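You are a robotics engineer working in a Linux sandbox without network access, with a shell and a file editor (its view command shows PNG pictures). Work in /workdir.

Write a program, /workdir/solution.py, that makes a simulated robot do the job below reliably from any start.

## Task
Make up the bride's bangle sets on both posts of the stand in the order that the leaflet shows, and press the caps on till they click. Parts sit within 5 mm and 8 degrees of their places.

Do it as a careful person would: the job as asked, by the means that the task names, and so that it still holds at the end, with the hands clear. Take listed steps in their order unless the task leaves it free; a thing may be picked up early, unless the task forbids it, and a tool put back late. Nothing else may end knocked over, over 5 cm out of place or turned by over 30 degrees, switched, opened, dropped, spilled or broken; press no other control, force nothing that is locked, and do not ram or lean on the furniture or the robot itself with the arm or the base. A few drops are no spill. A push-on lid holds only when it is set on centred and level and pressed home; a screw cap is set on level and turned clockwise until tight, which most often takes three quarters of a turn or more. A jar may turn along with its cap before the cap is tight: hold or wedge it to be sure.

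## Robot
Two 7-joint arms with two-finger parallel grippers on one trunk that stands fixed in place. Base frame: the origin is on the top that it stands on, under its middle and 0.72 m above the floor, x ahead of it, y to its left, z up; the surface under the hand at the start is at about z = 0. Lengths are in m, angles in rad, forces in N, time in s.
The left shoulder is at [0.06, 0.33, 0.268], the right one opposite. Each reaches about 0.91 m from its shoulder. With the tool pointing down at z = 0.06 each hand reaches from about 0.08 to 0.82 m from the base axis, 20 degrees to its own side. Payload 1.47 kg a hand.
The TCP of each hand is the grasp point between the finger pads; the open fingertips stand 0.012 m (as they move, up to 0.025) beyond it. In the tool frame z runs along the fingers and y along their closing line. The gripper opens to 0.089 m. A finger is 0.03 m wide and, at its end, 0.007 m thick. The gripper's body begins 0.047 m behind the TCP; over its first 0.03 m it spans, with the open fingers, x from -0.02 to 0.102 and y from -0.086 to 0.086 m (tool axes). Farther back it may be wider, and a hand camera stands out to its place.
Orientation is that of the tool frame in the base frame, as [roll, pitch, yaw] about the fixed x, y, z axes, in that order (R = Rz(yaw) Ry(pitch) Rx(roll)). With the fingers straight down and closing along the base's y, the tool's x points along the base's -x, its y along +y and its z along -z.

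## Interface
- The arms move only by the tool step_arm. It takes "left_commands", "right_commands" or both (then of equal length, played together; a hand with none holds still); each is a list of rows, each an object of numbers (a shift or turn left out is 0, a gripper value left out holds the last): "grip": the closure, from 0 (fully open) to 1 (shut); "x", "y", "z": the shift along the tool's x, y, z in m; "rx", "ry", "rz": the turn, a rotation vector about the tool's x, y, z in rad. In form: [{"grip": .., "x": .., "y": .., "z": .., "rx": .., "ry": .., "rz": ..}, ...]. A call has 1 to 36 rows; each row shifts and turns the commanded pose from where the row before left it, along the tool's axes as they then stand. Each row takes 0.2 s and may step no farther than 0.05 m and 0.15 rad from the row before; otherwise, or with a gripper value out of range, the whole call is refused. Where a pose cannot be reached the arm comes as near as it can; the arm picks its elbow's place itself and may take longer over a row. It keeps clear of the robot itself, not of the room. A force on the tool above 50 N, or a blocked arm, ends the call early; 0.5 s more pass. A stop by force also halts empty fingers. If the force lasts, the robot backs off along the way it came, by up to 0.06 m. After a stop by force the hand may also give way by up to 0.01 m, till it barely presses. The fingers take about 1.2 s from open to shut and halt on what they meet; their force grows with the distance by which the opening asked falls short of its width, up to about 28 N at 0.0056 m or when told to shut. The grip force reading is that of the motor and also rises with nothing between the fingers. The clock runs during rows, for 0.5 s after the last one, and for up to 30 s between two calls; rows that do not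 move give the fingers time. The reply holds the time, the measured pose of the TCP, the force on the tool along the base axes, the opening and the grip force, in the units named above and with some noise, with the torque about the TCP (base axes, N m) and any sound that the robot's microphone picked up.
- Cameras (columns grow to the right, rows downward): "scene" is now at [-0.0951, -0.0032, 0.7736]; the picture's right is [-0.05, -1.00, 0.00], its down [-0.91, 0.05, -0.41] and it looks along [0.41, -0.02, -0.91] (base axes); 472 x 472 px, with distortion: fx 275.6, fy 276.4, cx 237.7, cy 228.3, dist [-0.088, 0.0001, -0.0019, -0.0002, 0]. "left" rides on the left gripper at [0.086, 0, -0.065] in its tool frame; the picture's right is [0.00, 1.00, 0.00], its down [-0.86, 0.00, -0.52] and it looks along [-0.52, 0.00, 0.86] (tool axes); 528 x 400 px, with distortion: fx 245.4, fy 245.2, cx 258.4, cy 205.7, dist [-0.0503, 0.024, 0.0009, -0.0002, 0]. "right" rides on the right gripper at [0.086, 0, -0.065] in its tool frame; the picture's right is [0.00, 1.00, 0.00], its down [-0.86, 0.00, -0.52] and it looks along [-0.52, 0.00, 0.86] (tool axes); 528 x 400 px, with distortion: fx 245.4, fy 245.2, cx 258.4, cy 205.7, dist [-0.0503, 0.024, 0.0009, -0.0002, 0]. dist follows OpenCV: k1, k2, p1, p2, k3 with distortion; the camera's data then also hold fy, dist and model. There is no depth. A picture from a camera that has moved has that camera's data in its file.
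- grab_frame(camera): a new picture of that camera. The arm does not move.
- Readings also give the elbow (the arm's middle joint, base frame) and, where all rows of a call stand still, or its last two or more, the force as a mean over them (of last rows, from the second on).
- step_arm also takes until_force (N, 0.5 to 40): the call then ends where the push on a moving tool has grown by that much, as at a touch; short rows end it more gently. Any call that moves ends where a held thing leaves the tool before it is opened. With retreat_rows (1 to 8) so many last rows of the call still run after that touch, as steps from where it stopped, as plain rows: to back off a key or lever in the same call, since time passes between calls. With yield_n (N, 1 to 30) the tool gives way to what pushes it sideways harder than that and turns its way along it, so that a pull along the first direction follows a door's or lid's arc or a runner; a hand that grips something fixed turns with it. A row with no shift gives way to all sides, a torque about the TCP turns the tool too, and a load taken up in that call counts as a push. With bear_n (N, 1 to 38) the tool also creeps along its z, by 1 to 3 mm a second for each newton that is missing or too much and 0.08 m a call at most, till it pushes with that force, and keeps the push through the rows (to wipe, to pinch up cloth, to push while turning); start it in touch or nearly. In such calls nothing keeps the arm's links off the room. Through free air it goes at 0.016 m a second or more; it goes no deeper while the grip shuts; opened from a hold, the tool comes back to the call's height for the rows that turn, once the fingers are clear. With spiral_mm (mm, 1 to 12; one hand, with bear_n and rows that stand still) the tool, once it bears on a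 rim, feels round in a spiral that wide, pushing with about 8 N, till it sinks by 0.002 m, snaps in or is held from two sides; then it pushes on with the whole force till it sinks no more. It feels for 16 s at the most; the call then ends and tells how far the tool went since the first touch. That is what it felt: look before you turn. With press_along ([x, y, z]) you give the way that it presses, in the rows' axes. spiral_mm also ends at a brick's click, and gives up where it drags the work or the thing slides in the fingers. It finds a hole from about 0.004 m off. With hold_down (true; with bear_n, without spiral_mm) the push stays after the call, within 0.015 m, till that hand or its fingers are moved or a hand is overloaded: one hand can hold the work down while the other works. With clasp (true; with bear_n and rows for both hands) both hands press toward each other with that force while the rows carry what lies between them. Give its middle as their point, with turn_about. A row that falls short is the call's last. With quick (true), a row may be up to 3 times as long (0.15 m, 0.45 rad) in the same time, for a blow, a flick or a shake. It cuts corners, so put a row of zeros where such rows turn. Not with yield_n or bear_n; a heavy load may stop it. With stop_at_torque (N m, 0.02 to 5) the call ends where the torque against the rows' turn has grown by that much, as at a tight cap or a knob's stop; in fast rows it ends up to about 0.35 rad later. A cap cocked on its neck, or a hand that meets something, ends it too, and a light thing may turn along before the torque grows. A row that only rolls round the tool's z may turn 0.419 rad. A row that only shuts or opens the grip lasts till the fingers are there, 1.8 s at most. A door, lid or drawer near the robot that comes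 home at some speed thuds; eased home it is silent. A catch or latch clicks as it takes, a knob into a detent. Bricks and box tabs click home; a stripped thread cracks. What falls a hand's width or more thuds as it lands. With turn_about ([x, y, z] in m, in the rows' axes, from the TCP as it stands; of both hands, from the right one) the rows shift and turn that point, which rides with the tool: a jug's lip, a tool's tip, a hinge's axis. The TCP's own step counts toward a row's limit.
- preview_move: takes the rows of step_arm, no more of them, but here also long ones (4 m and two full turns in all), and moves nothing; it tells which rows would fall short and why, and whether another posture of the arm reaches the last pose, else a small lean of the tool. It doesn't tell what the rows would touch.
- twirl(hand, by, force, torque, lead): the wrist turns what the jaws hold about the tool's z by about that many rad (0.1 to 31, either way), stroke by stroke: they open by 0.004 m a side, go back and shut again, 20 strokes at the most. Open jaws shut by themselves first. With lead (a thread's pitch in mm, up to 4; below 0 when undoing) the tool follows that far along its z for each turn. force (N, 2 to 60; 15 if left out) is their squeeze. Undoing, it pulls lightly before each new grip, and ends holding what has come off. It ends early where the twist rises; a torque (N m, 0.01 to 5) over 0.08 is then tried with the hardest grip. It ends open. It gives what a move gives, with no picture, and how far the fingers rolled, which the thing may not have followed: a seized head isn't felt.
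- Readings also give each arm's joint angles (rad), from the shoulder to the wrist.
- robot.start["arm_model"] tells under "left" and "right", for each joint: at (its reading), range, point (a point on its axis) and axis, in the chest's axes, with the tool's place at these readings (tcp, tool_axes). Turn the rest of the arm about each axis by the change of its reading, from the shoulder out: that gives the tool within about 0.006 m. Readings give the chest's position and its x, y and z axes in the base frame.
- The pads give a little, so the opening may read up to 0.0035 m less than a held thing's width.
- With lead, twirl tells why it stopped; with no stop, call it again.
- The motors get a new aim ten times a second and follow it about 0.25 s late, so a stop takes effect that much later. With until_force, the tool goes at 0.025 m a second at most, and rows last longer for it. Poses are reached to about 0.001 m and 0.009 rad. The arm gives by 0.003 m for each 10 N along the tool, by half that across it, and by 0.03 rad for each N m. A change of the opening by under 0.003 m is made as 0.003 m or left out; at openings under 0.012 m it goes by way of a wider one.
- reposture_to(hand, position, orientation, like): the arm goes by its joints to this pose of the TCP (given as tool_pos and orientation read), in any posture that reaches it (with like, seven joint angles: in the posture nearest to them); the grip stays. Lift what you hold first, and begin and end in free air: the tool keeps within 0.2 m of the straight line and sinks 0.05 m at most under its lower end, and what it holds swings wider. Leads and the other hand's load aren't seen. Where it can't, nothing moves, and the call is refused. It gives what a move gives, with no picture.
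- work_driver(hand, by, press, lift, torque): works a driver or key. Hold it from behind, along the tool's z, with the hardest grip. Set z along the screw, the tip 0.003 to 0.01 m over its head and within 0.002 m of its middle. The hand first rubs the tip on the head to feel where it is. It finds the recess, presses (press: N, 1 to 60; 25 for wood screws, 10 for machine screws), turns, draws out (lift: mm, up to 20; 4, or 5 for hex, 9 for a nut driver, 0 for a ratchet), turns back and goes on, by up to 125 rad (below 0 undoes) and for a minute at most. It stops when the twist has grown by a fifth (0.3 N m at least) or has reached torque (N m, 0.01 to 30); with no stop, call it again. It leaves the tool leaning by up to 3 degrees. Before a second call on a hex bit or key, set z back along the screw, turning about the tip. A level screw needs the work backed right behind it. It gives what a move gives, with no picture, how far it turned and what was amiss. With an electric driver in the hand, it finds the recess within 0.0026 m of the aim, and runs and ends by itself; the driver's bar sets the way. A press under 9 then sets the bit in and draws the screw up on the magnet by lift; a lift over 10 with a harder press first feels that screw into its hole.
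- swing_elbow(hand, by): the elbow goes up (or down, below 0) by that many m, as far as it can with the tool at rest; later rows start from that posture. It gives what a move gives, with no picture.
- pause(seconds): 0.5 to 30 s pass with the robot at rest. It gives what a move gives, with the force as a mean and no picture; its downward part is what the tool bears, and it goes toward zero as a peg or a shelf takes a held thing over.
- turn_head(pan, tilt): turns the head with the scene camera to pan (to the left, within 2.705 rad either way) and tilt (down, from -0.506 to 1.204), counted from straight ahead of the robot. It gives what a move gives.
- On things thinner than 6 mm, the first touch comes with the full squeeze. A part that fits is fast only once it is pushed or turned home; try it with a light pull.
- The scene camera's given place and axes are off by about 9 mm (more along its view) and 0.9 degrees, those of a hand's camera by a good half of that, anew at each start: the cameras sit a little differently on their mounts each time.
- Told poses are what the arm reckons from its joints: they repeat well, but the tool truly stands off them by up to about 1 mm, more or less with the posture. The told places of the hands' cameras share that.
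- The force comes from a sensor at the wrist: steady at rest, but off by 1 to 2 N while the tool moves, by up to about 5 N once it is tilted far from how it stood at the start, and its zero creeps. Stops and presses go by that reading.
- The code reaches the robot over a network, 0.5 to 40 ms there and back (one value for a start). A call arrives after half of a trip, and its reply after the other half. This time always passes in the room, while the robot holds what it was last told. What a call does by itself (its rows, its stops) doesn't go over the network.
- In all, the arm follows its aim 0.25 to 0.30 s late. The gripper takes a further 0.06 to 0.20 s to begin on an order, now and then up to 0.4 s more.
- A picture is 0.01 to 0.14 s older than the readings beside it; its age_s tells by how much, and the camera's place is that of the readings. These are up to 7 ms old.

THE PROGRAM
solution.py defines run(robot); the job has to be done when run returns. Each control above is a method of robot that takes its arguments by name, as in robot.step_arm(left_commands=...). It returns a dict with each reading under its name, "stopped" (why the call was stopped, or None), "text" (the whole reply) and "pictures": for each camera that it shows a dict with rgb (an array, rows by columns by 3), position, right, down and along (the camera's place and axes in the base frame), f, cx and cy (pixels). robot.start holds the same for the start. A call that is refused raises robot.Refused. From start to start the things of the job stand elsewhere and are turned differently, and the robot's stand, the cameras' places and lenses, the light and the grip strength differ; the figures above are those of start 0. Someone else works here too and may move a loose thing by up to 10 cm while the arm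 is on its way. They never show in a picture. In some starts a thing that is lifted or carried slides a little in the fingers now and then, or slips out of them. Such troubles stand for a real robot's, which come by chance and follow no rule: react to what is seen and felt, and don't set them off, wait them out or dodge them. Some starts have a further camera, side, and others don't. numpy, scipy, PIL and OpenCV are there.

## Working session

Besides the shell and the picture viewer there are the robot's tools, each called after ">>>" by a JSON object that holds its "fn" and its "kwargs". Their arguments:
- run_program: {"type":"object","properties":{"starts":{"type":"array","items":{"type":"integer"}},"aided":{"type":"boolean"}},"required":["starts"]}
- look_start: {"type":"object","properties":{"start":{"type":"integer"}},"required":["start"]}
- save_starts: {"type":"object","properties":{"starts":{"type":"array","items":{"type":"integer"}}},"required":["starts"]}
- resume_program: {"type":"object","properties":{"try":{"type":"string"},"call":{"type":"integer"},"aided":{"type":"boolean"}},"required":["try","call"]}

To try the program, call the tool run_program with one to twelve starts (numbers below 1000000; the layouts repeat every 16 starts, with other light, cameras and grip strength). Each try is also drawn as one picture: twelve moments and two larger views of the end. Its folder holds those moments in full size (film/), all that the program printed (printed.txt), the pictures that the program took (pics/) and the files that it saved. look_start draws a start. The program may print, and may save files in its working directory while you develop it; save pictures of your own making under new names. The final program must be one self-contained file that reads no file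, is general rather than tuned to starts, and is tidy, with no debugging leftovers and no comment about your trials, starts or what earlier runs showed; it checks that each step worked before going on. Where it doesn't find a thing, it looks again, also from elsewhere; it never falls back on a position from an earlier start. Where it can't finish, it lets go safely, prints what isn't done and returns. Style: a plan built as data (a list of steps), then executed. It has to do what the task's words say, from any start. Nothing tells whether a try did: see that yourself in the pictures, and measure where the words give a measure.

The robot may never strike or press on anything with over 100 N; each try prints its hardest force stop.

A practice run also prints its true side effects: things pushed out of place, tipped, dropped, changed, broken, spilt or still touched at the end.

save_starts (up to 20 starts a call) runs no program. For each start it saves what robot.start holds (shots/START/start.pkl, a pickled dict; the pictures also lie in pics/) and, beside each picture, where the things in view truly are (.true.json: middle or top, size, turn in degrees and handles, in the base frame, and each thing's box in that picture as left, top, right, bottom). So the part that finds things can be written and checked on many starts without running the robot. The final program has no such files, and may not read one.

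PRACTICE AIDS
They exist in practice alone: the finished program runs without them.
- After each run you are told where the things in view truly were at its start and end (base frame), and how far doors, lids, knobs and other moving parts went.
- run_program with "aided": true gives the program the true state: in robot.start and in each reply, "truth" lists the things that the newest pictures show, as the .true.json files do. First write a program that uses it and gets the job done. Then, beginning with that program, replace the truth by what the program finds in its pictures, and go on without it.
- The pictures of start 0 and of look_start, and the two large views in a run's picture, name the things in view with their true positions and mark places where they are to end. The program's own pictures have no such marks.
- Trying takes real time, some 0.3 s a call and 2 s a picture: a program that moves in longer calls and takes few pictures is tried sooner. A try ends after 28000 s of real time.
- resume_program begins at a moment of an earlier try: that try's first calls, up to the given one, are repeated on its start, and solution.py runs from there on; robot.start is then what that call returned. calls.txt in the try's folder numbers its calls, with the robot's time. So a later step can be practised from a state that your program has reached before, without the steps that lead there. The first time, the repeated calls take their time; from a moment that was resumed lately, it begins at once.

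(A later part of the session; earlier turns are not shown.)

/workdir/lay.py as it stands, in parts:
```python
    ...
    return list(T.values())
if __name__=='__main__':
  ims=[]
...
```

View /workdir/v/lay.png

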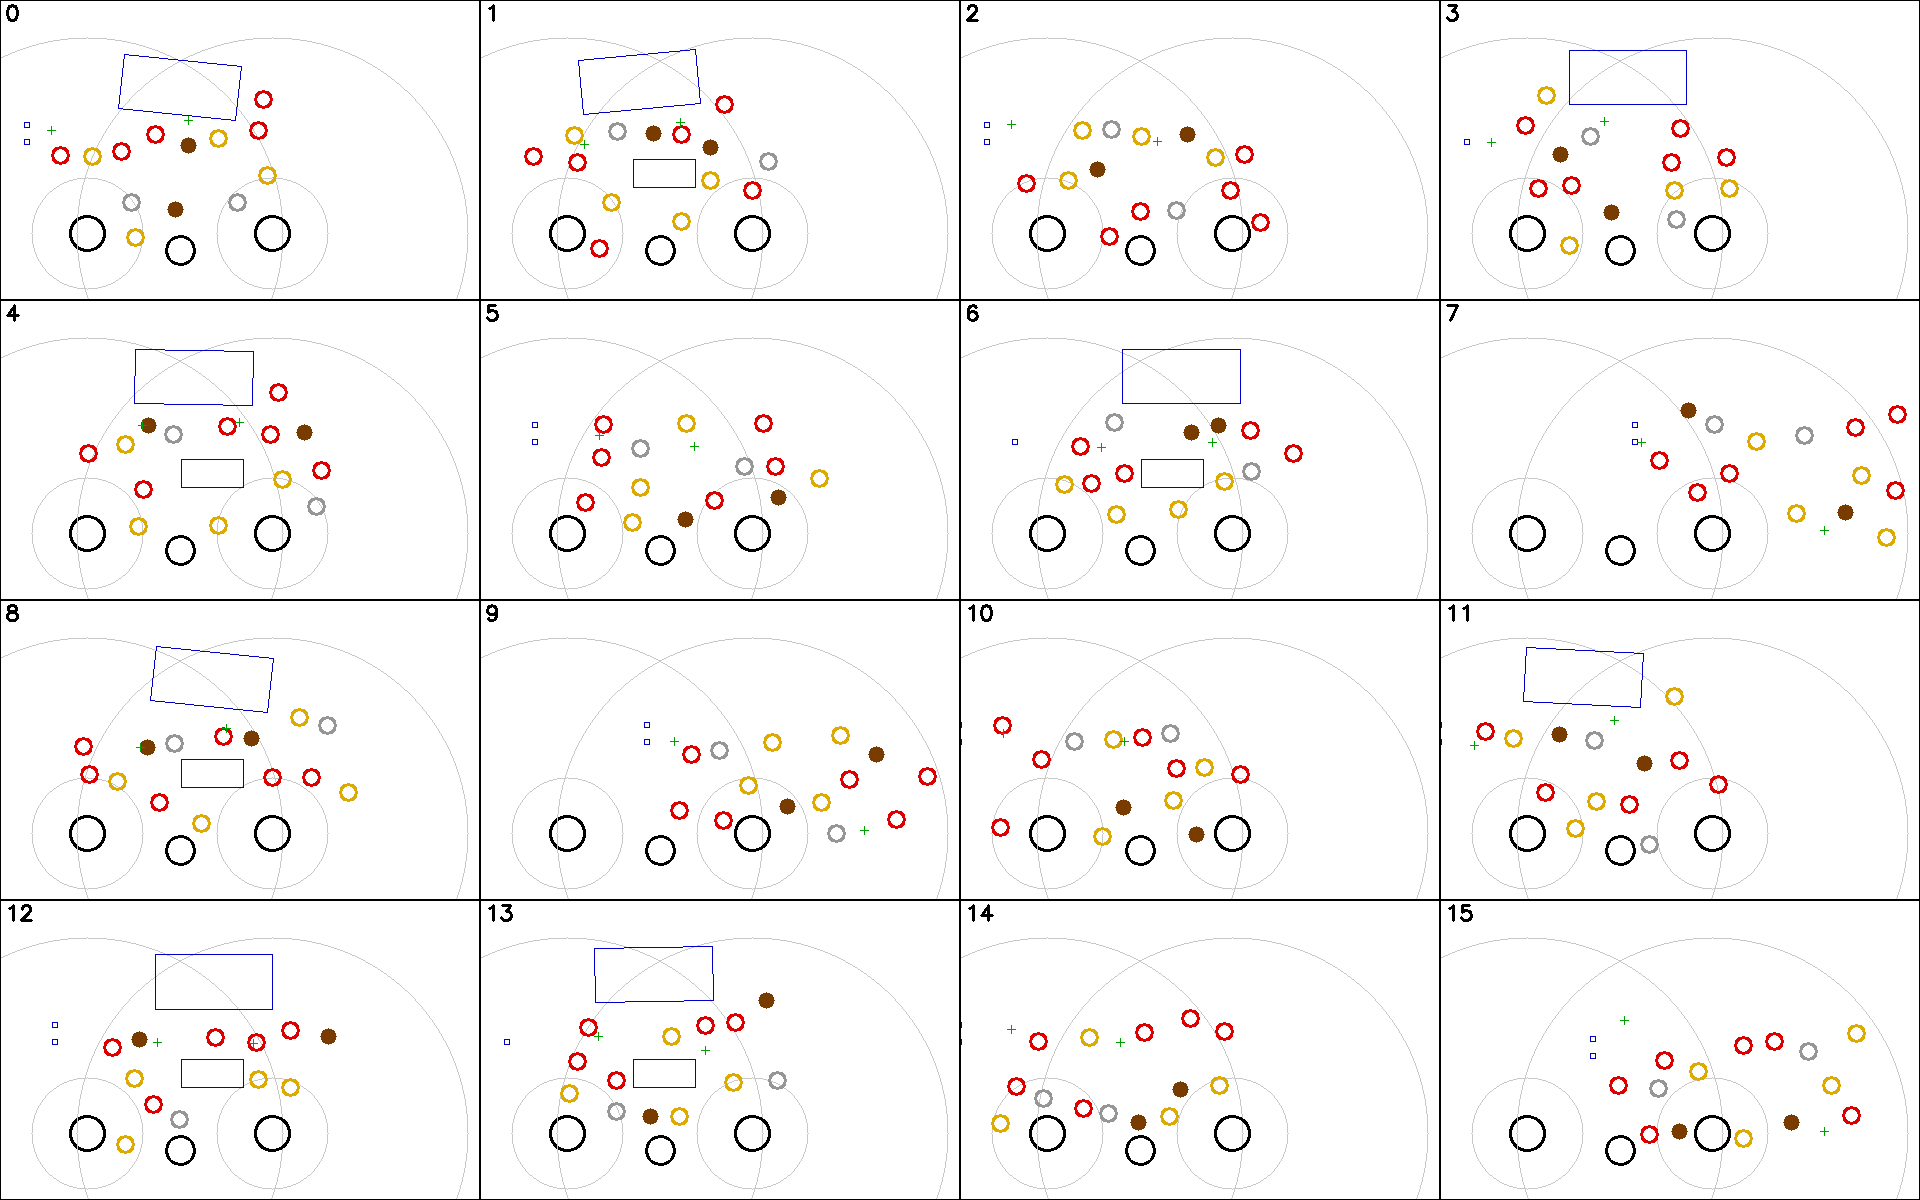

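View /workdir/v/leaf.jpg

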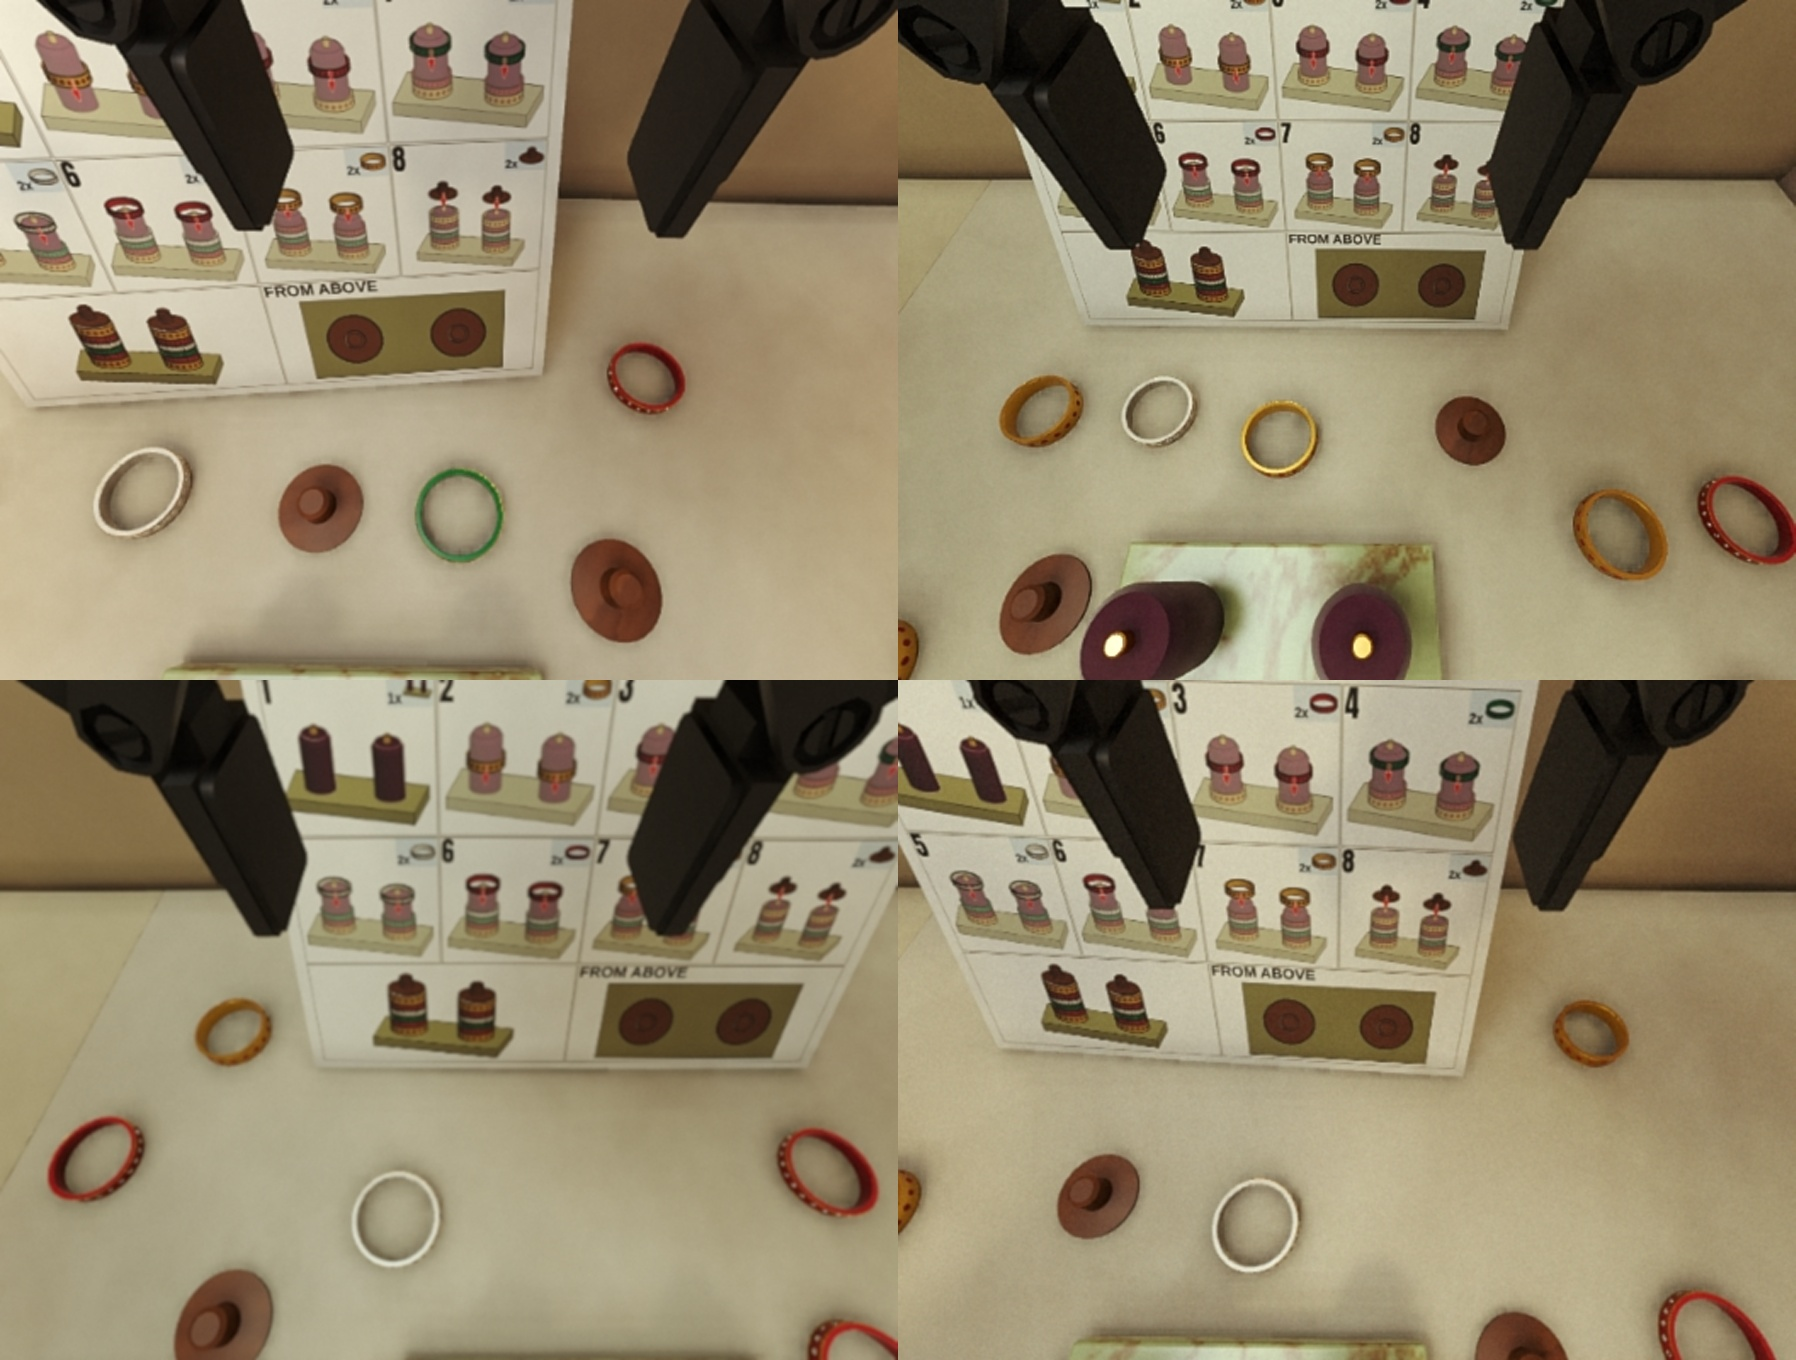

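```bash
cd /workdir; mkdir -p exp; cat > exp/lib.py <<'E'
import numpy as np, cv2, pickle, time, json
from scipy.spatial.transform import Rotation as Rot
np.set_printoptions(precision=4,suppress=True,linewidth=160)
DOWN=np.diag([-1.,1,-1])
def tool(yaw=0,tilt=0,roll=0):
    return Rot.from_euler('z',yaw).as_matrix()@DOWN@Rot.from_euler('y',tilt).as_matrix()@Rot.from_euler('x',roll).as_matrix()
class Bot:
    def __init__(s,robot): s.r=robot; s.last=robot.start; s.shots=[]
    def pose(s,h): return np.array(s.last[h+'_tool_pos']),Rot.from_euler('xyz',s.last[h+'_orientation']).as_matrix()
    def call(s,name,**k):
        t=time.time(); s.last=getattr(s.r,name)(**k); s.dt=time.time()-t; return s.last
    def rows(s,p0,R0,p1,R1,step=.04,turn=.13):
        rv=Rot.from_matrix(R0.T@R1).as_rotvec(); n=max(1,int(np.ceil(max(np.linalg.norm(p1-p0)/step,np.linalg.norm(rv)/turn))))
        out=[];R=R0
        for i in range(n):
            d=R.T@(p1-p0)/n; out.append(dict(zip(('x','y','z','rx','ry','rz'),map(float,[*d,*(rv/n)])))); R=R@Rot.from_rotvec(rv/n).as_matrix()
        return out
    def move(s,h,p,R=None,step=.04,**k):
        p0,R0=s.pose(h); R=R0 if R is None else R
        rows=s.rows(p0,R0,np.array(p,float),R,step)
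        for i in range(0,len(rows),36): s.call('step_arm',**{h+'_commands':rows[i:i+36]},**k)
        p1,R1=s.pose(h)
        print('move',h,np.array(p),'err mm',(p1-p)*1e3,'rot',Rot.from_matrix(R1@R.T).as_rotvec(),'F',s.last[h+'_force'],'w',s.last[h+'_grip_width'],s.last['stopped'],'t',s.last['time_s'],'real %.1f'%s.dt)
        return s.last
    def grip(s,h,g):
        s.call('step_arm',**{h+'_commands':[{'grip':g},{}]}); print('grip',g,s.last[h+'_grip_width'],s.last[h+'_finger_force'],s.last[h+'_force'],s.last['stopped'],s.last['time_s'])
    def shot(s,c,tag=''):
        r=s.r.grab_frame(camera=c); p=dict(r['pictures'][c]); s.shots.append((tag,c,p,{k:v for k,v in r.items() if k!='pictures'},{k:v for k,v in s.last.items() if k!='pictures'})); return r
    def save(s): pickle.dump(s.shots,open('shots.pkl','wb'))
E
cat > exp/e1.py <<'E'
def run(robot):
    b=Bot(robot); h='right'
    T=robot.start['truth']; print(type(T), str(T)[:300])
    b.move(h,[.275,-.075,.22],tool(0)); print(b.last['text']); print(b.last.keys(), list(b.last['pictures']))
    r=b.shot(h,'post'); print(r.keys(), r['text'])
    b.move(h,[.275,-.075,.15],tool(0)); b.shot(h,'post')
    b.move(h,[.275,-.075,.15],tool(1.57)); b.shot(h,'post')
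    b.move(h,[.275,-.015,.15],tool(1.57)); b.shot(h,'post')
    b.move(h,[.275,-.075,.15],tool(3.0)); b.shot(h,'post')
    b.move(h,[.275,-.075,.15],tool(1.57));
    b.move(h,[.275,-.14,.15],tool(1.57,-.5)); b.shot(h,'post')
    b.move(h,[.25,-.18,.15],tool(1.57)); b.shot(h,'ring')
    b.move(h,[.40,-.30,.15],tool(0))
    b.move(h,[.40,-.30,.04],tool(0))
    for g in (0,.15,.3,.5,.75,1):
        b.grip(h,g); b.shot(h,'fing')
        b.move(h,[.40,-.30,.0],tool(0),step=.002,until_force=3); print(b.last['text'][:400] if g==0 else b.pose(h)[0])
        b.move(h,[.40,-.30,.04],tool(0))
    b.grip(h,0)
    b.move(h,[.365,-.18,.08],tool(0)); b.shot(h,'cap')
    b.move(h,[.365,-.18,.045],tool(1.57)); b.shot(h,'cap')
    b.move(h,[.365,-.18,.2],tool(0))
    p0,R0=b.pose(h)
    for p in ([.1,-.43,.02],[.18,-.33,.02],[.1,0,.02],[.25,-.33,.02]):
        t=time.time();r=robot.preview_move(right_commands=b.rows(p0,R0,np.array([*p[:2],.2]),R0,1,1)+[{'z':.18}]); print(p,r,time.time()-t)
    b.save()
E
cat exp/lib.py exp/e1.py > solution.py
```

```text
(no output)
```

>>> {"fn": "run_program", "kwargs": {"starts": [1], "aided": true}}

```text
start 1: the program ran to its end; ended at 86 s after 69 calls; force stops 0; side effects: pressed on wall front a with the arm or base; picture: runs/002_start1/film.png
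truly, at the start (base frame, m): kara bangle middle [0.171, 0.175, 0.008], turned 142.0 degrees; kara bangle middle [0.247, -0.182, 0.008], turned -58.0 degrees; lac bangle middle [0.521, -0.232, 0.006], turned 7.0 degrees; lac bangle middle [0.311, 0.293, 0.006], turned 108.0 degrees; lac bangle middle [0.413, -0.076, 0.006], turned 118.0 degrees; lac bangle middle [0.334, 0.452, 0.006], turned -20.0 degrees; pearl bangle middle [0.316, -0.386, 0.006], turned 167.0 degrees; pearl bangle middle [0.423, 0.153, 0.006], turned 168.0 degrees; lac bangle middle [0.214, -0.33, 0.006], turned -32.0 degrees; lac bangle middle [0.005, 0.216, 0.006], turned -90.0 degrees; kara bangle middle [0.409, 0.304, 0.008], turned -78.0 degrees; kara bangle middle [0.102, -0.076, 0.008], turned 47.0 degrees; post cap middle [0.416, 0.024, 0.013], turned 107.0 degrees; post cap middle [0.367, -0.181, 0.013], turned 150.0 degrees; leaflet middle [0.6, 0.073, 0.133], turned -85.0 degrees; bridal bangle stand middle [0.275, -0.015, 0.057], turned -90.0 degrees
truly, at the end (base frame, m): kara bangle middle [0.171, 0.175, 0.008], turned 142.0 degrees; kara bangle middle [0.247, -0.182, 0.008], turned -58.0 degrees; lac bangle middle [0.521, -0.232, 0.006], turned 7.0 degrees; lac bangle middle [0.311, 0.293, 0.006], turned 108.0 degrees; lac bangle middle [0.413, -0.076, 0.006], turned 118.0 degrees; lac bangle middle [0.334, 0.452, 0.006], turned -20.0 degrees; pearl bangle middle [0.316, -0.386, 0.006], turned 167.0 degrees; pearl bangle middle [0.423, 0.153, 0.006], turned 168.0 degrees; lac bangle middle [0.214, -0.33, 0.006], turned -32.0 degrees; lac bangle middle [0.005, 0.216, 0.006], turned -90.0 degrees; kara bangle middle [0.409, 0.304, 0.008], turned -78.0 degrees; kara bangle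 middle [0.102, -0.076, 0.008], turned 47.0 degrees; post cap middle [0.416, 0.024, 0.013], turned 107.0 degrees; post cap middle [0.367, -0.181, 0.013], turned 150.0 degrees; bridal bangle stand middle [0.273, -0.001, 0.057], turned -91.0 degrees; leaflet middle [0.6, 0.073, 0.133], turned -85.0 degrees
es the last pose)', 'right hand would fall short': 'row 2 (row 2: joint 2, 7 at its end (1 is at the shoulder); short by 0.181 m and 0.0 rad; another posture of the arm reaches the last pose)', 'truth': [{'name': 'kara bangle', 'centre': [0.171, 0.175, 0.008], 'size': [0.062, 0.062, 0.016], 'yaw': 142.0, 'tilt': 0, 'foot_top_z': [0.0, 0.016]}, {'name': 'kara bangle', 'centre': [0.247, -0.182, 0.008], 'size': [0.062, 0.062, 0.016], 'yaw': -58.0, 'tilt': 0, 'foot_top_z': [0.0, 0.016]}, {'name': 'lac bangle', 'centre': [0.521, -0.232, 0.006], 'size': [0.062, 0.062, 0.012], 'yaw': 7.0, 'tilt': 0, 'foot_top_z': [0.0, 0.012]}, {'name': 'lac bangle', 'centre': [0.311, 0.293, 0.006], 'size': [0.062, 0.062, 0.012], 'yaw': 108.0, 'tilt': 0, 'foot_top_z': [0.0, 0.012]}, {'name': 'lac bangle', 'centre': [0.413, -0.076, 0.006], 'size': [0.062, 0.062, 0.012], 'yaw': 118.0, 'tilt': 0, 'foot_top_z': [0.0, 0.012]}, {'name': 'lac bangle', 'centre': [0.334, 0.452, 0.006], 'size': [0.062, 0.062, 0.012], 'yaw': -20.0, 'tilt': 0, 'foot_top_z': [0.0, 0.012]}, {'name': 'pearl bangle', 'centre': [0.316, -0.386, 0.006], 'size': [0.062, 0.062, 0.012], 'yaw': 167.0, 'tilt': 0, 'foot_top_z': [0.0, 0.012]}, {'name': 'pearl bangle', 'centre': [0.423, 0.153, 0.006], 'size': [0.062, 0.062, 0.012], 'yaw': 168.0, 'tilt': 0, 'foot_top_z': [0.0, 0.012]}, {'name': 'lac bangle', 'centre': [0.214, -0.33, 0.006], 'size': [0.062, 0.062, 0.012], 'yaw': -32.0, 'tilt': 0, 'foot_top_z': [0.0, 0.012]}, {'name': 'lac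 bangle', 'centre': [0.005, 0.216, 0.006], 'size': [0.062, 0.062, 0.012], 'yaw': -90.0, 'tilt': 0, 'foot_top_z': [0.0, 0.012]}, {'name': 'kara bangle', 'centre': [0.409, 0.304, 0.008], 'size': [0.062, 0.062, 0.016], 'yaw': -78.0, 'tilt': 0, 'foot_top_z': [0.0, 0.016]}, {'name': 'kara bangle', 'centre': [0.102, -0.076, 0.008], 'size': [0.062, 0.062, 0.016], 'yaw': 47.0, 'tilt': 0, 'foot_top_z': [0.0, 0.016]}, {'name': 'post cap', 'centre': [0.416, 0.024, 0.013], 'size': [0.06, 0.06, 0.026], 'yaw': 107.0, 'tilt': 0, 'foot_top_z': [0.0, 0.026]}, {'name': 'post cap', 'centre': [0.367, -0.181, 0.013], 'size': [0.06, 0.06, 0.026], 'yaw': 150.0, 'tilt': 0, 'foot_top_z': [0.0, 0.026]}, {'name': 'bridal bangle stand', 'centre': [0.273, -0.001, 0.057], 'size': [0.22, 0.1, 0.114], 'yaw': -91.0, 'tilt': 0, 'foot_top_z': [0.0, 0.114]}, {'name': 'leaflet', 'centre': [0.6, 0.073, 0.133], 'size': [0.42, 0.193, 0.265], 'yaw': -85.0, 'tilt': 0, 'foot_top_z': [0.0, 0.265]}], 'pictures': {}} 0.1452035903930664
```

```bash
cd /workdir; ls runs runs/002_start1 runs/002_start1/pics | head -70; cut -c1-600 runs/002_start1/printed.txt | sed 's/.truth.: .*//' 
```

```text
runs:
002_start1

runs/002_start1:
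calls.txt
film
film.png
pics
printed.txt
shots.pkl
solution.py

runs/002_start1/pics:
000_left.json
000_left.png
000_right.json
000_right.png
000_scene.json
000_scene.png
000_side.json
000_side.png
002_right.json
002_right.png
004_right.json
004_right.png
007_right.json
007_right.png
009_right.json
009_right.png
011_right.json
011_right.png
014_right.json
014_right.png
017_right.json
017_right.png
022_right.json
022_right.png
031_right.json
031_right.png
040_right.json
040_right.png
049_right.json
049_right.png
057_right.json
057_right.png
065_right.json
065_right.png
075_right.json
075_right.png
078_right.json
078_right.png
<class 'list'> [{'name': 'kara bangle', 'centre': [0.171, 0.175, 0.008], 'size': [0.062, 0.062, 0.016], 'yaw': 142.0, 'tilt': 0, 'foot_top_z': [0.0, 0.016]}, {'name': 'kara bangle', 'centre': [0.247, -0.182, 0.008], 'size': [0.062, 0.062, 0.016], 'yaw': -58.0, 'tilt': 0, 'foot_top_z': [0.0, 0.016]}, {'name': 'lac 
move right [ 0.275 -0.075  0.22 ] err mm [ 0.4 -0.1 -0.1] rot [-0.0006 -0.001  -0.0004] F [0.2, 0.3, -0.2] w 0.0889 None t 1.8 real 1.0
time_s: 1.8
left_tool_pos: [0.3752, 0.27, 0.3305]
left_orientation: [3.141, 0.0, 3.142]
left_force: [-0.1, 0.1, 0.0]
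left_wrist_torque: [-0.01, -0.01, 0.0]
left_grip_width: 0.0889
left_finger_force: 0.1
left_joint angles: [1.297, -0.827, -0.721, 2.208, -0.508, 1.613, -2.405]
left_elbow: [0.042, 0.5209, 0.4951]
right_tool_pos: [0.2754, -0.0751, 0.2199]
right_orientation: [-3.141, 0.001, -3.142]
right_force: [0.2, 0.3, -0.2]
right_wrist_torque: [-0.03, 0.04, 0.0]
right_grip_width: 0.0889
right_finger_force: 0.1
right_joint angles: [1.094, -0.468, -0.202, 2.503, -0.103, 1.101, -2.182]
right_elbow: [0.03, -0.412, 0.5531]
right joints allow a turn about the tool's z of: [6.109, -1.92]
chest position: [0.0001, -0.0001, 0.268]
chest axes: [[1.0, 0.0, 0.0], [0.0, 1.0, 0.0], [0.0, 0.0, 1.0]]
head pan, tilt: [0.045, 1.162]
dict_keys(['stopped', 'text', 'time_s', 'left_tool_pos', 'left_orientation', 'left_force', 'left_wrist_torque', 'left_grip_width', 'left_finger_force', 'left_joint angles', 'left_elbow', 'right_tool_pos', 'right_orientation', 'right_force', 'right_wrist_torque', 'right_grip_width', 'right_finger_force', 'right_joint angles', 'right_elbow', "right joints allow a turn about the tool's z of", 'chest position', 'chest axes', 'head pan, tilt', 'truth', 'pictures']) []
dict_keys(['stopped', 'text', 'taken', 'truth', 'pictures']) taken
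move right [ 0.275 -0.075  0.15 ] err mm [0.1 0.3 0. ] rot [-0.0016  0.002  -0.0004] F [0.2, -0.1, 0.4] w 0.0889 None t 2.8 real 0.5
move right [ 0.275 -0.075  0.15 ] err mm [-0.2  1.3  0. ] rot [ 0.007  -0.0004  0.0046] F [0.2, -0.2, -0.2] w 0.0889 None t 6.0 real 1.5
move right [ 0.275 -0.015  0.15 ] err mm [ 0.3 -0.4  0. ] rot [-0.005   0.0016  0.0006] F [0.4, 0.3, -0.2] w 0.0889 None t 7.0 real 0.6
move right [ 0.275 -0.075  0.15 ] err mm [-1.9 45.   0.3] rot [-0.0033 -0.0014 -1.0874] F [0.3, -0.1, -0.2] w 0.0889 None t 8.5 real 0.8
move right [ 0.275 -0.075  0.15 ] err mm [-0.3 -0.6  0.3] rot [-0.007  -0.0056  0.0026] F [-0.1, -0.2, -0.1] w 0.0889 None t 9.7 real 0.6
move right [ 0.275 -0.14   0.15 ] err mm [-0.3 24.6  0.6] rot [-0.179  -0.0043  0.0008] F [-0.1, 0.9, 0.6] w 0.0889 None t 10.9 real 0.6
move right [ 0.25 -0.18  0.15] err mm [19.7 55.4  1.5] rot [0.276  0.006  0.0053] F [0.1, 0.5, 0.6] w 0.0889 stopped in row 3 (right hand): the arm was blocked (upper arm on something outside); the commanded pose is now the measured one t 12.9 real 1.0
move right [ 0.4  -0.3   0.15] err mm [-127.   184.7    3.4] rot [ 0.2209 -0.204   1.5138] F [0.3, 0.4, 0.7] w 0.0889 stopped in row 2 (right hand): the arm was blocked (upper arm on something outside); the commanded pose is now the measured one t 15.6 real 1.5
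move right [ 0.4  -0.3   0.04] err mm [-123.2  179.4  108.8] rot [ 0.2165 -0.1943  1.4659] F [0.1, 0.4, 0.5] w 0.0889 stopped in row 2 (right hand): the arm was blocked (upper arm on something outside); the commanded pose is now the measured one t 17.6 real 1.0
grip 0 0.0889 0.0 [0.1, 0.5, 0.4] None 18.6
move right [ 0.4 -0.3  0. ] err mm [-117.8  183.9  141.6] rot [ 0.233  -0.1931  1.3919] F [0.2, 0.3, 0.9] w 0.0889 stopped in row 4 (right hand): the arm was blocked (upper arm on something outside); the commanded pose is now the measured one t 26.7 real 1.3
time_s: 26.7
left_tool_pos: [0.3751, 0.2703, 0.3305]
left_orientation: [3.141, 0.0, 3.142]
left_force: [0.1, -0.1, -0.3]
left_wrist_torque: [0.02, 0.01, 0.0]
left_grip_width: 0.0889
left_finger_force: 0.0
left_joint angles: [1.295, -0.827, -0.721, 2.208, -0.508, 1.613, -2.407]
left_elbow: [0.0421, 0.521, 0.495]
right_tool_pos: [0.2822, -0.1161, 0.1416]
right_orientation: [3.091, 0.274, -1.747]
rig
move right [ 0.4  -0.3   0.04] err mm [-112.9  189.3   96.5] rot [ 0.2265 -0.173   1.3309] F [0.1, 0.2, 1.0] w 0.0889 stopped in row 3 (right hand): the arm was blocked (upper arm on something outside); the commanded pose is now the measured one t 28.7 real 1.1
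grip 0.15 0.0759 0.0 [0.1, 0.2, 1.0] None 30.1
move right [ 0.4 -0.3  0. ] err mm [-109.3  193.7  131.8] rot [ 0.2473 -0.1758  1.2628] F [0.1, 0.6, 0.4] w 0.0759 stopped in row 4 (right hand): the arm was blocked (upper arm on something outside); the commanded pose is now the measured one t 38.2 real 1.3
[ 0.2907 -0.1063  0.1318]
move right [ 0.4  -0.3   0.04] err mm [-105.2  186.9   88.1] rot [ 0.2388 -0.1648  1.2102] F [-0.1, 0.7, 0.4] w 0.0759 stopped in row 2 (right hand): the arm was blocked (upper arm on something outside); the commanded pose is now the measured one t 40.5 real 1.3
grip 0.3 0.0619 0.1 [-0.1, 0.9, 0.4] None 41.9
move right [ 0.4 -0.3  0. ] err mm [-99.6 189.2 122. ] rot [ 0.252  -0.1622  1.1469] F [0.5, 0.3, 0.8] w 0.0619 stopped in row 4 (right hand): the arm was blocked (upper arm on something outside); the commanded pose is now the measured one t 50.3 real 1.8
[ 0.3004 -0.1108  0.122 ]
move right [ 0.4  -0.3   0.04] err mm [-98.9 187.   78.1] rot [ 0.2676 -0.1429  1.0942] F [-0.8, -4.3, 4.5] w 0.0619 stopped in row 3 (right hand): the arm was blocked (upper arm on something outside); the commanded pose is now the measured one t 51.9 real 1.0
grip 0.5 0.0448 2.3 [-3.1, -0.2, 6.9] None 53.2
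move right [ 0.4 -0.3  0. ] err mm [-105.   193.9  121. ] rot [ 0.3035 -0.129   1.1067] F [-0.5, -0.1, 1.8] w 0.0441 stopped in row 3 (right hand): the force on the tool changed by as much as was asked; the commanded pose now lies on the row's line, as far along as the tool got t 57.9 real 0.7
[ 0.295  -0.1061  0.121 ]
move right [ 0.4  -0.3   0.04] err mm [-104.8  191.7   80.5] rot [ 0.3004 -0.1242  1.0838] F [-0.9, -1.4, 3.8] w 0.0441 stopped in row 2 (right hand): the arm was blocked (upper arm on something outside); the commanded pose is now the measured one t 59.3 real 1.0
grip 0.75 0.0227 1.5 [-2.9, -0.4, 8.2] None 60.7
move right [ 0.4 -0.3  0. ] err mm [-107.8  196.4  123.4] rot [ 0.3295 -0.1195  1.0818] F [-0.2, 0.4, 0.8] w 0.022 stopped in row 3 (right hand): the force on the tool changed by as much as was asked; the commanded pose now lies on the row's line, as far along as the tool got t 66.4 real 1.0
[ 0.2922 -0.1036  0.1234]
move right [ 0.4  -0.3   0.04] err mm [-105.5  196.8   83.5] rot [ 0.3342 -0.1162  1.0519] F [-1.2, -6.8, 8.4] w 0.022 stopped in row 2 (right hand): the arm was blocked (upper arm on something outside); the commanded pose is now the measured one t 68.3 real 1.2
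grip 1 0.0 19.0 [-0.2, 0.5, 1.3] None 69.7
move right [ 0.4 -0.3  0. ] err mm [-106.7  205.6  122.3] rot [ 0.3527 -0.1132  1.0401] F [-0.4, 0.9, 0.9] w 0.0 stopped in row 3 (right hand): the arm was blocked (upper arm on something outside); the commanded pose is now the measured one t 75.5 real 1.3
[ 0.2933 -0.0944  0.1223]
move right [ 0.4  -0.3   0.04] err mm [-103.5  206.7   79.4] rot [ 0.3404 -0.1088  1.0022] F [0.7, -3.1, 5.1] w 0.0 stopped in row 2 (right hand): the arm was blocked (upper arm on something outside); the commanded pose is now the measured one t 77.1 real 1.0
grip 0 0.0889 0.1 [-0.2, 1.1, 0.8] None 79.9
move right [ 0.365 -0.18   0.08 ] err mm [-65.4  83.7  37.8] rot [ 0.3245 -0.1032  0.9491] F [-0.1, 0.9, 1.2] w 0.0889 stopped in row 3 (right hand): the arm was blocked (upper arm on something outside); the commanded pose is now the measured one t 81.6 real 1.0
move right [ 0.365 -0.18   0.045] err mm [-57.9  75.   61.2] rot [ 0.2587  0.145  -0.4959] F [-0.3, 0.8, 0.7] w 0.0889 stopped in row 3 (right hand): the arm was blocked (upper arm on something outside); the commanded pose is now the measured one t 84.3 real 1.5
move right [ 0.365 -0.18   0.2  ] err mm [-54.6  70.1 -86. ] rot [ 0.2766 -0.0816  0.9864] F [-0.1, 0.7, 1.0] w 0.0889 stopped in row 3 (right hand): the arm was blocked (upper arm on something outside); the commanded pose is now the measured one t 86.1 real 1.1
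[0.1, -0.43, 0.02] {'stopped': None, 'text': 'right hand would fall short: row 1, 2 (row 1: joint 2, 7 at its end (1 is at the shoulder); short by 0.189 m and 0.0 rad; no clear posture reaches the last pose from here)', 'right hand would fall short': 'row 1, 2 (row 1: joint 2, 7 at its end (1 is at the shoulder); short by 0.189 m and 0.0 rad; no clear posture reaches the last pose from here)', 
[0.18, -0.33, 0.02] {'stopped': None, 'text': 'right hand would fall short: row 1, 2 (row 1: joint 2, 7 at its end (1 is at the shoulder); short by 0.035 m and 0.0 rad; no clear posture reaches the last pose from here; it does with the tool turned by [-0.052, 0.244, 0.07] rad about the base axes)', 'right hand would fall short': 'row 1, 2 (row 1: joint 2, 7 at its end (1 is at the shoulder); short by 0.035 m and 0.0 rad; no clear posture reaches the last pose from here; it does with the tool turned by [-0.052, 0.244, 0.07] rad about the base axes)', 
[0.1, 0, 0.02] {'stopped': None, 'text': 'every row is in reach', 'every row is in reach': '', 
[0.25, -0.33, 0.02] {'stopped': None, 'text': 'right hand would fall short: row 2 (row 2: joint 2, 7 at its end (1 is at the shoulder); short by 0.181 m and 0.0 rad; another posture of the arm reaches the last pose)', 'right hand would fall short': 'row 2 (row 2: joint 2, 7 at its end (1 is at the shoulder); short by 0.181 m and 0.0 rad; another posture of the arm reaches the last pose)', 
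```

View /workdir/runs/002_start1/film.png

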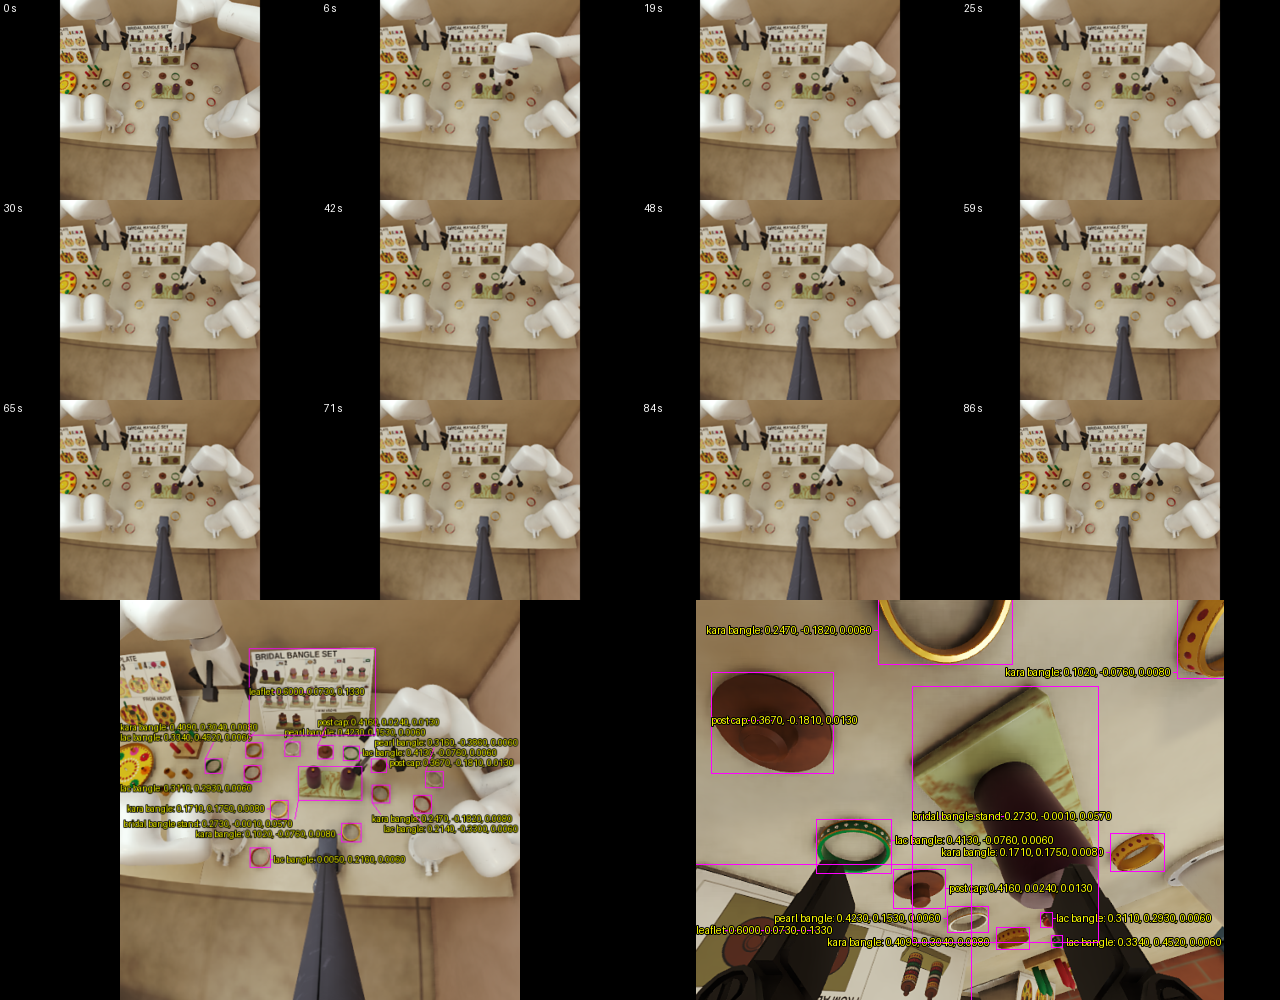

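```bash
cd /workdir; head -20 runs/002_start1/calls.txt | cut -c1-200; cat > sheet.py <<'E'
import sys,cv2,numpy as np
def sheet(ims,cols,out,scale=1):
    ims=[cv2.resize(i,None,fx=scale,fy=scale,interpolation=cv2.INTER_CUBIC if scale>1 else cv2.INTER_AREA) for i in ims]
    h=max(i.shape[0] for i in ims);w=max(i.shape[1] for i in ims)
    S=np.zeros((h*((len(ims)+cols-1)//cols),w*cols,3),np.uint8)
    for k,i in enumerate(ims): S[k//cols*h:k//cols*h+i.shape[0],k%cols*w:k%cols*w+i.shape[1]]=i
    cv2.imwrite(out,S,[cv2.IMWRITE_JPEG_QUALITY,93] if out.endswith('jpg') else [])
if __name__=='__main__':
    ims=[]
    for f in sys.argv[3:]:
        i=cv2.imread(f); cv2.putText(i,f.split('/')[-1][:-4],(4,14),0,.5,(255,255,0),1); ims.append(i)
    sheet(ims,int(sys.argv[1]),'v/s.jpg',float(sys.argv[2]))
E
python3 sheet.py 2 1.3 runs/002_start1/pics/{002,004,009,014}_right.png
```

```text
1 1.8 s step_arm
2 1.8 s grab_frame
3 2.8 s step_arm
4 2.8 s grab_frame
5 6.0 s step_arm
6 6.0 s grab_frame
7 7.0 s step_arm
8 7.0 s grab_frame
9 8.5 s step_arm
10 8.5 s grab_frame
11 9.7 s step_arm
12 10.9 s step_arm
13 10.9 s grab_frame
14 12.9 s step_arm
15 12.9 s grab_frame
16 15.6 s step_arm
17 17.6 s step_arm
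18 18.6 s step_arm
19 18.6 s grab_frame
20 20.6 s step_arm
```

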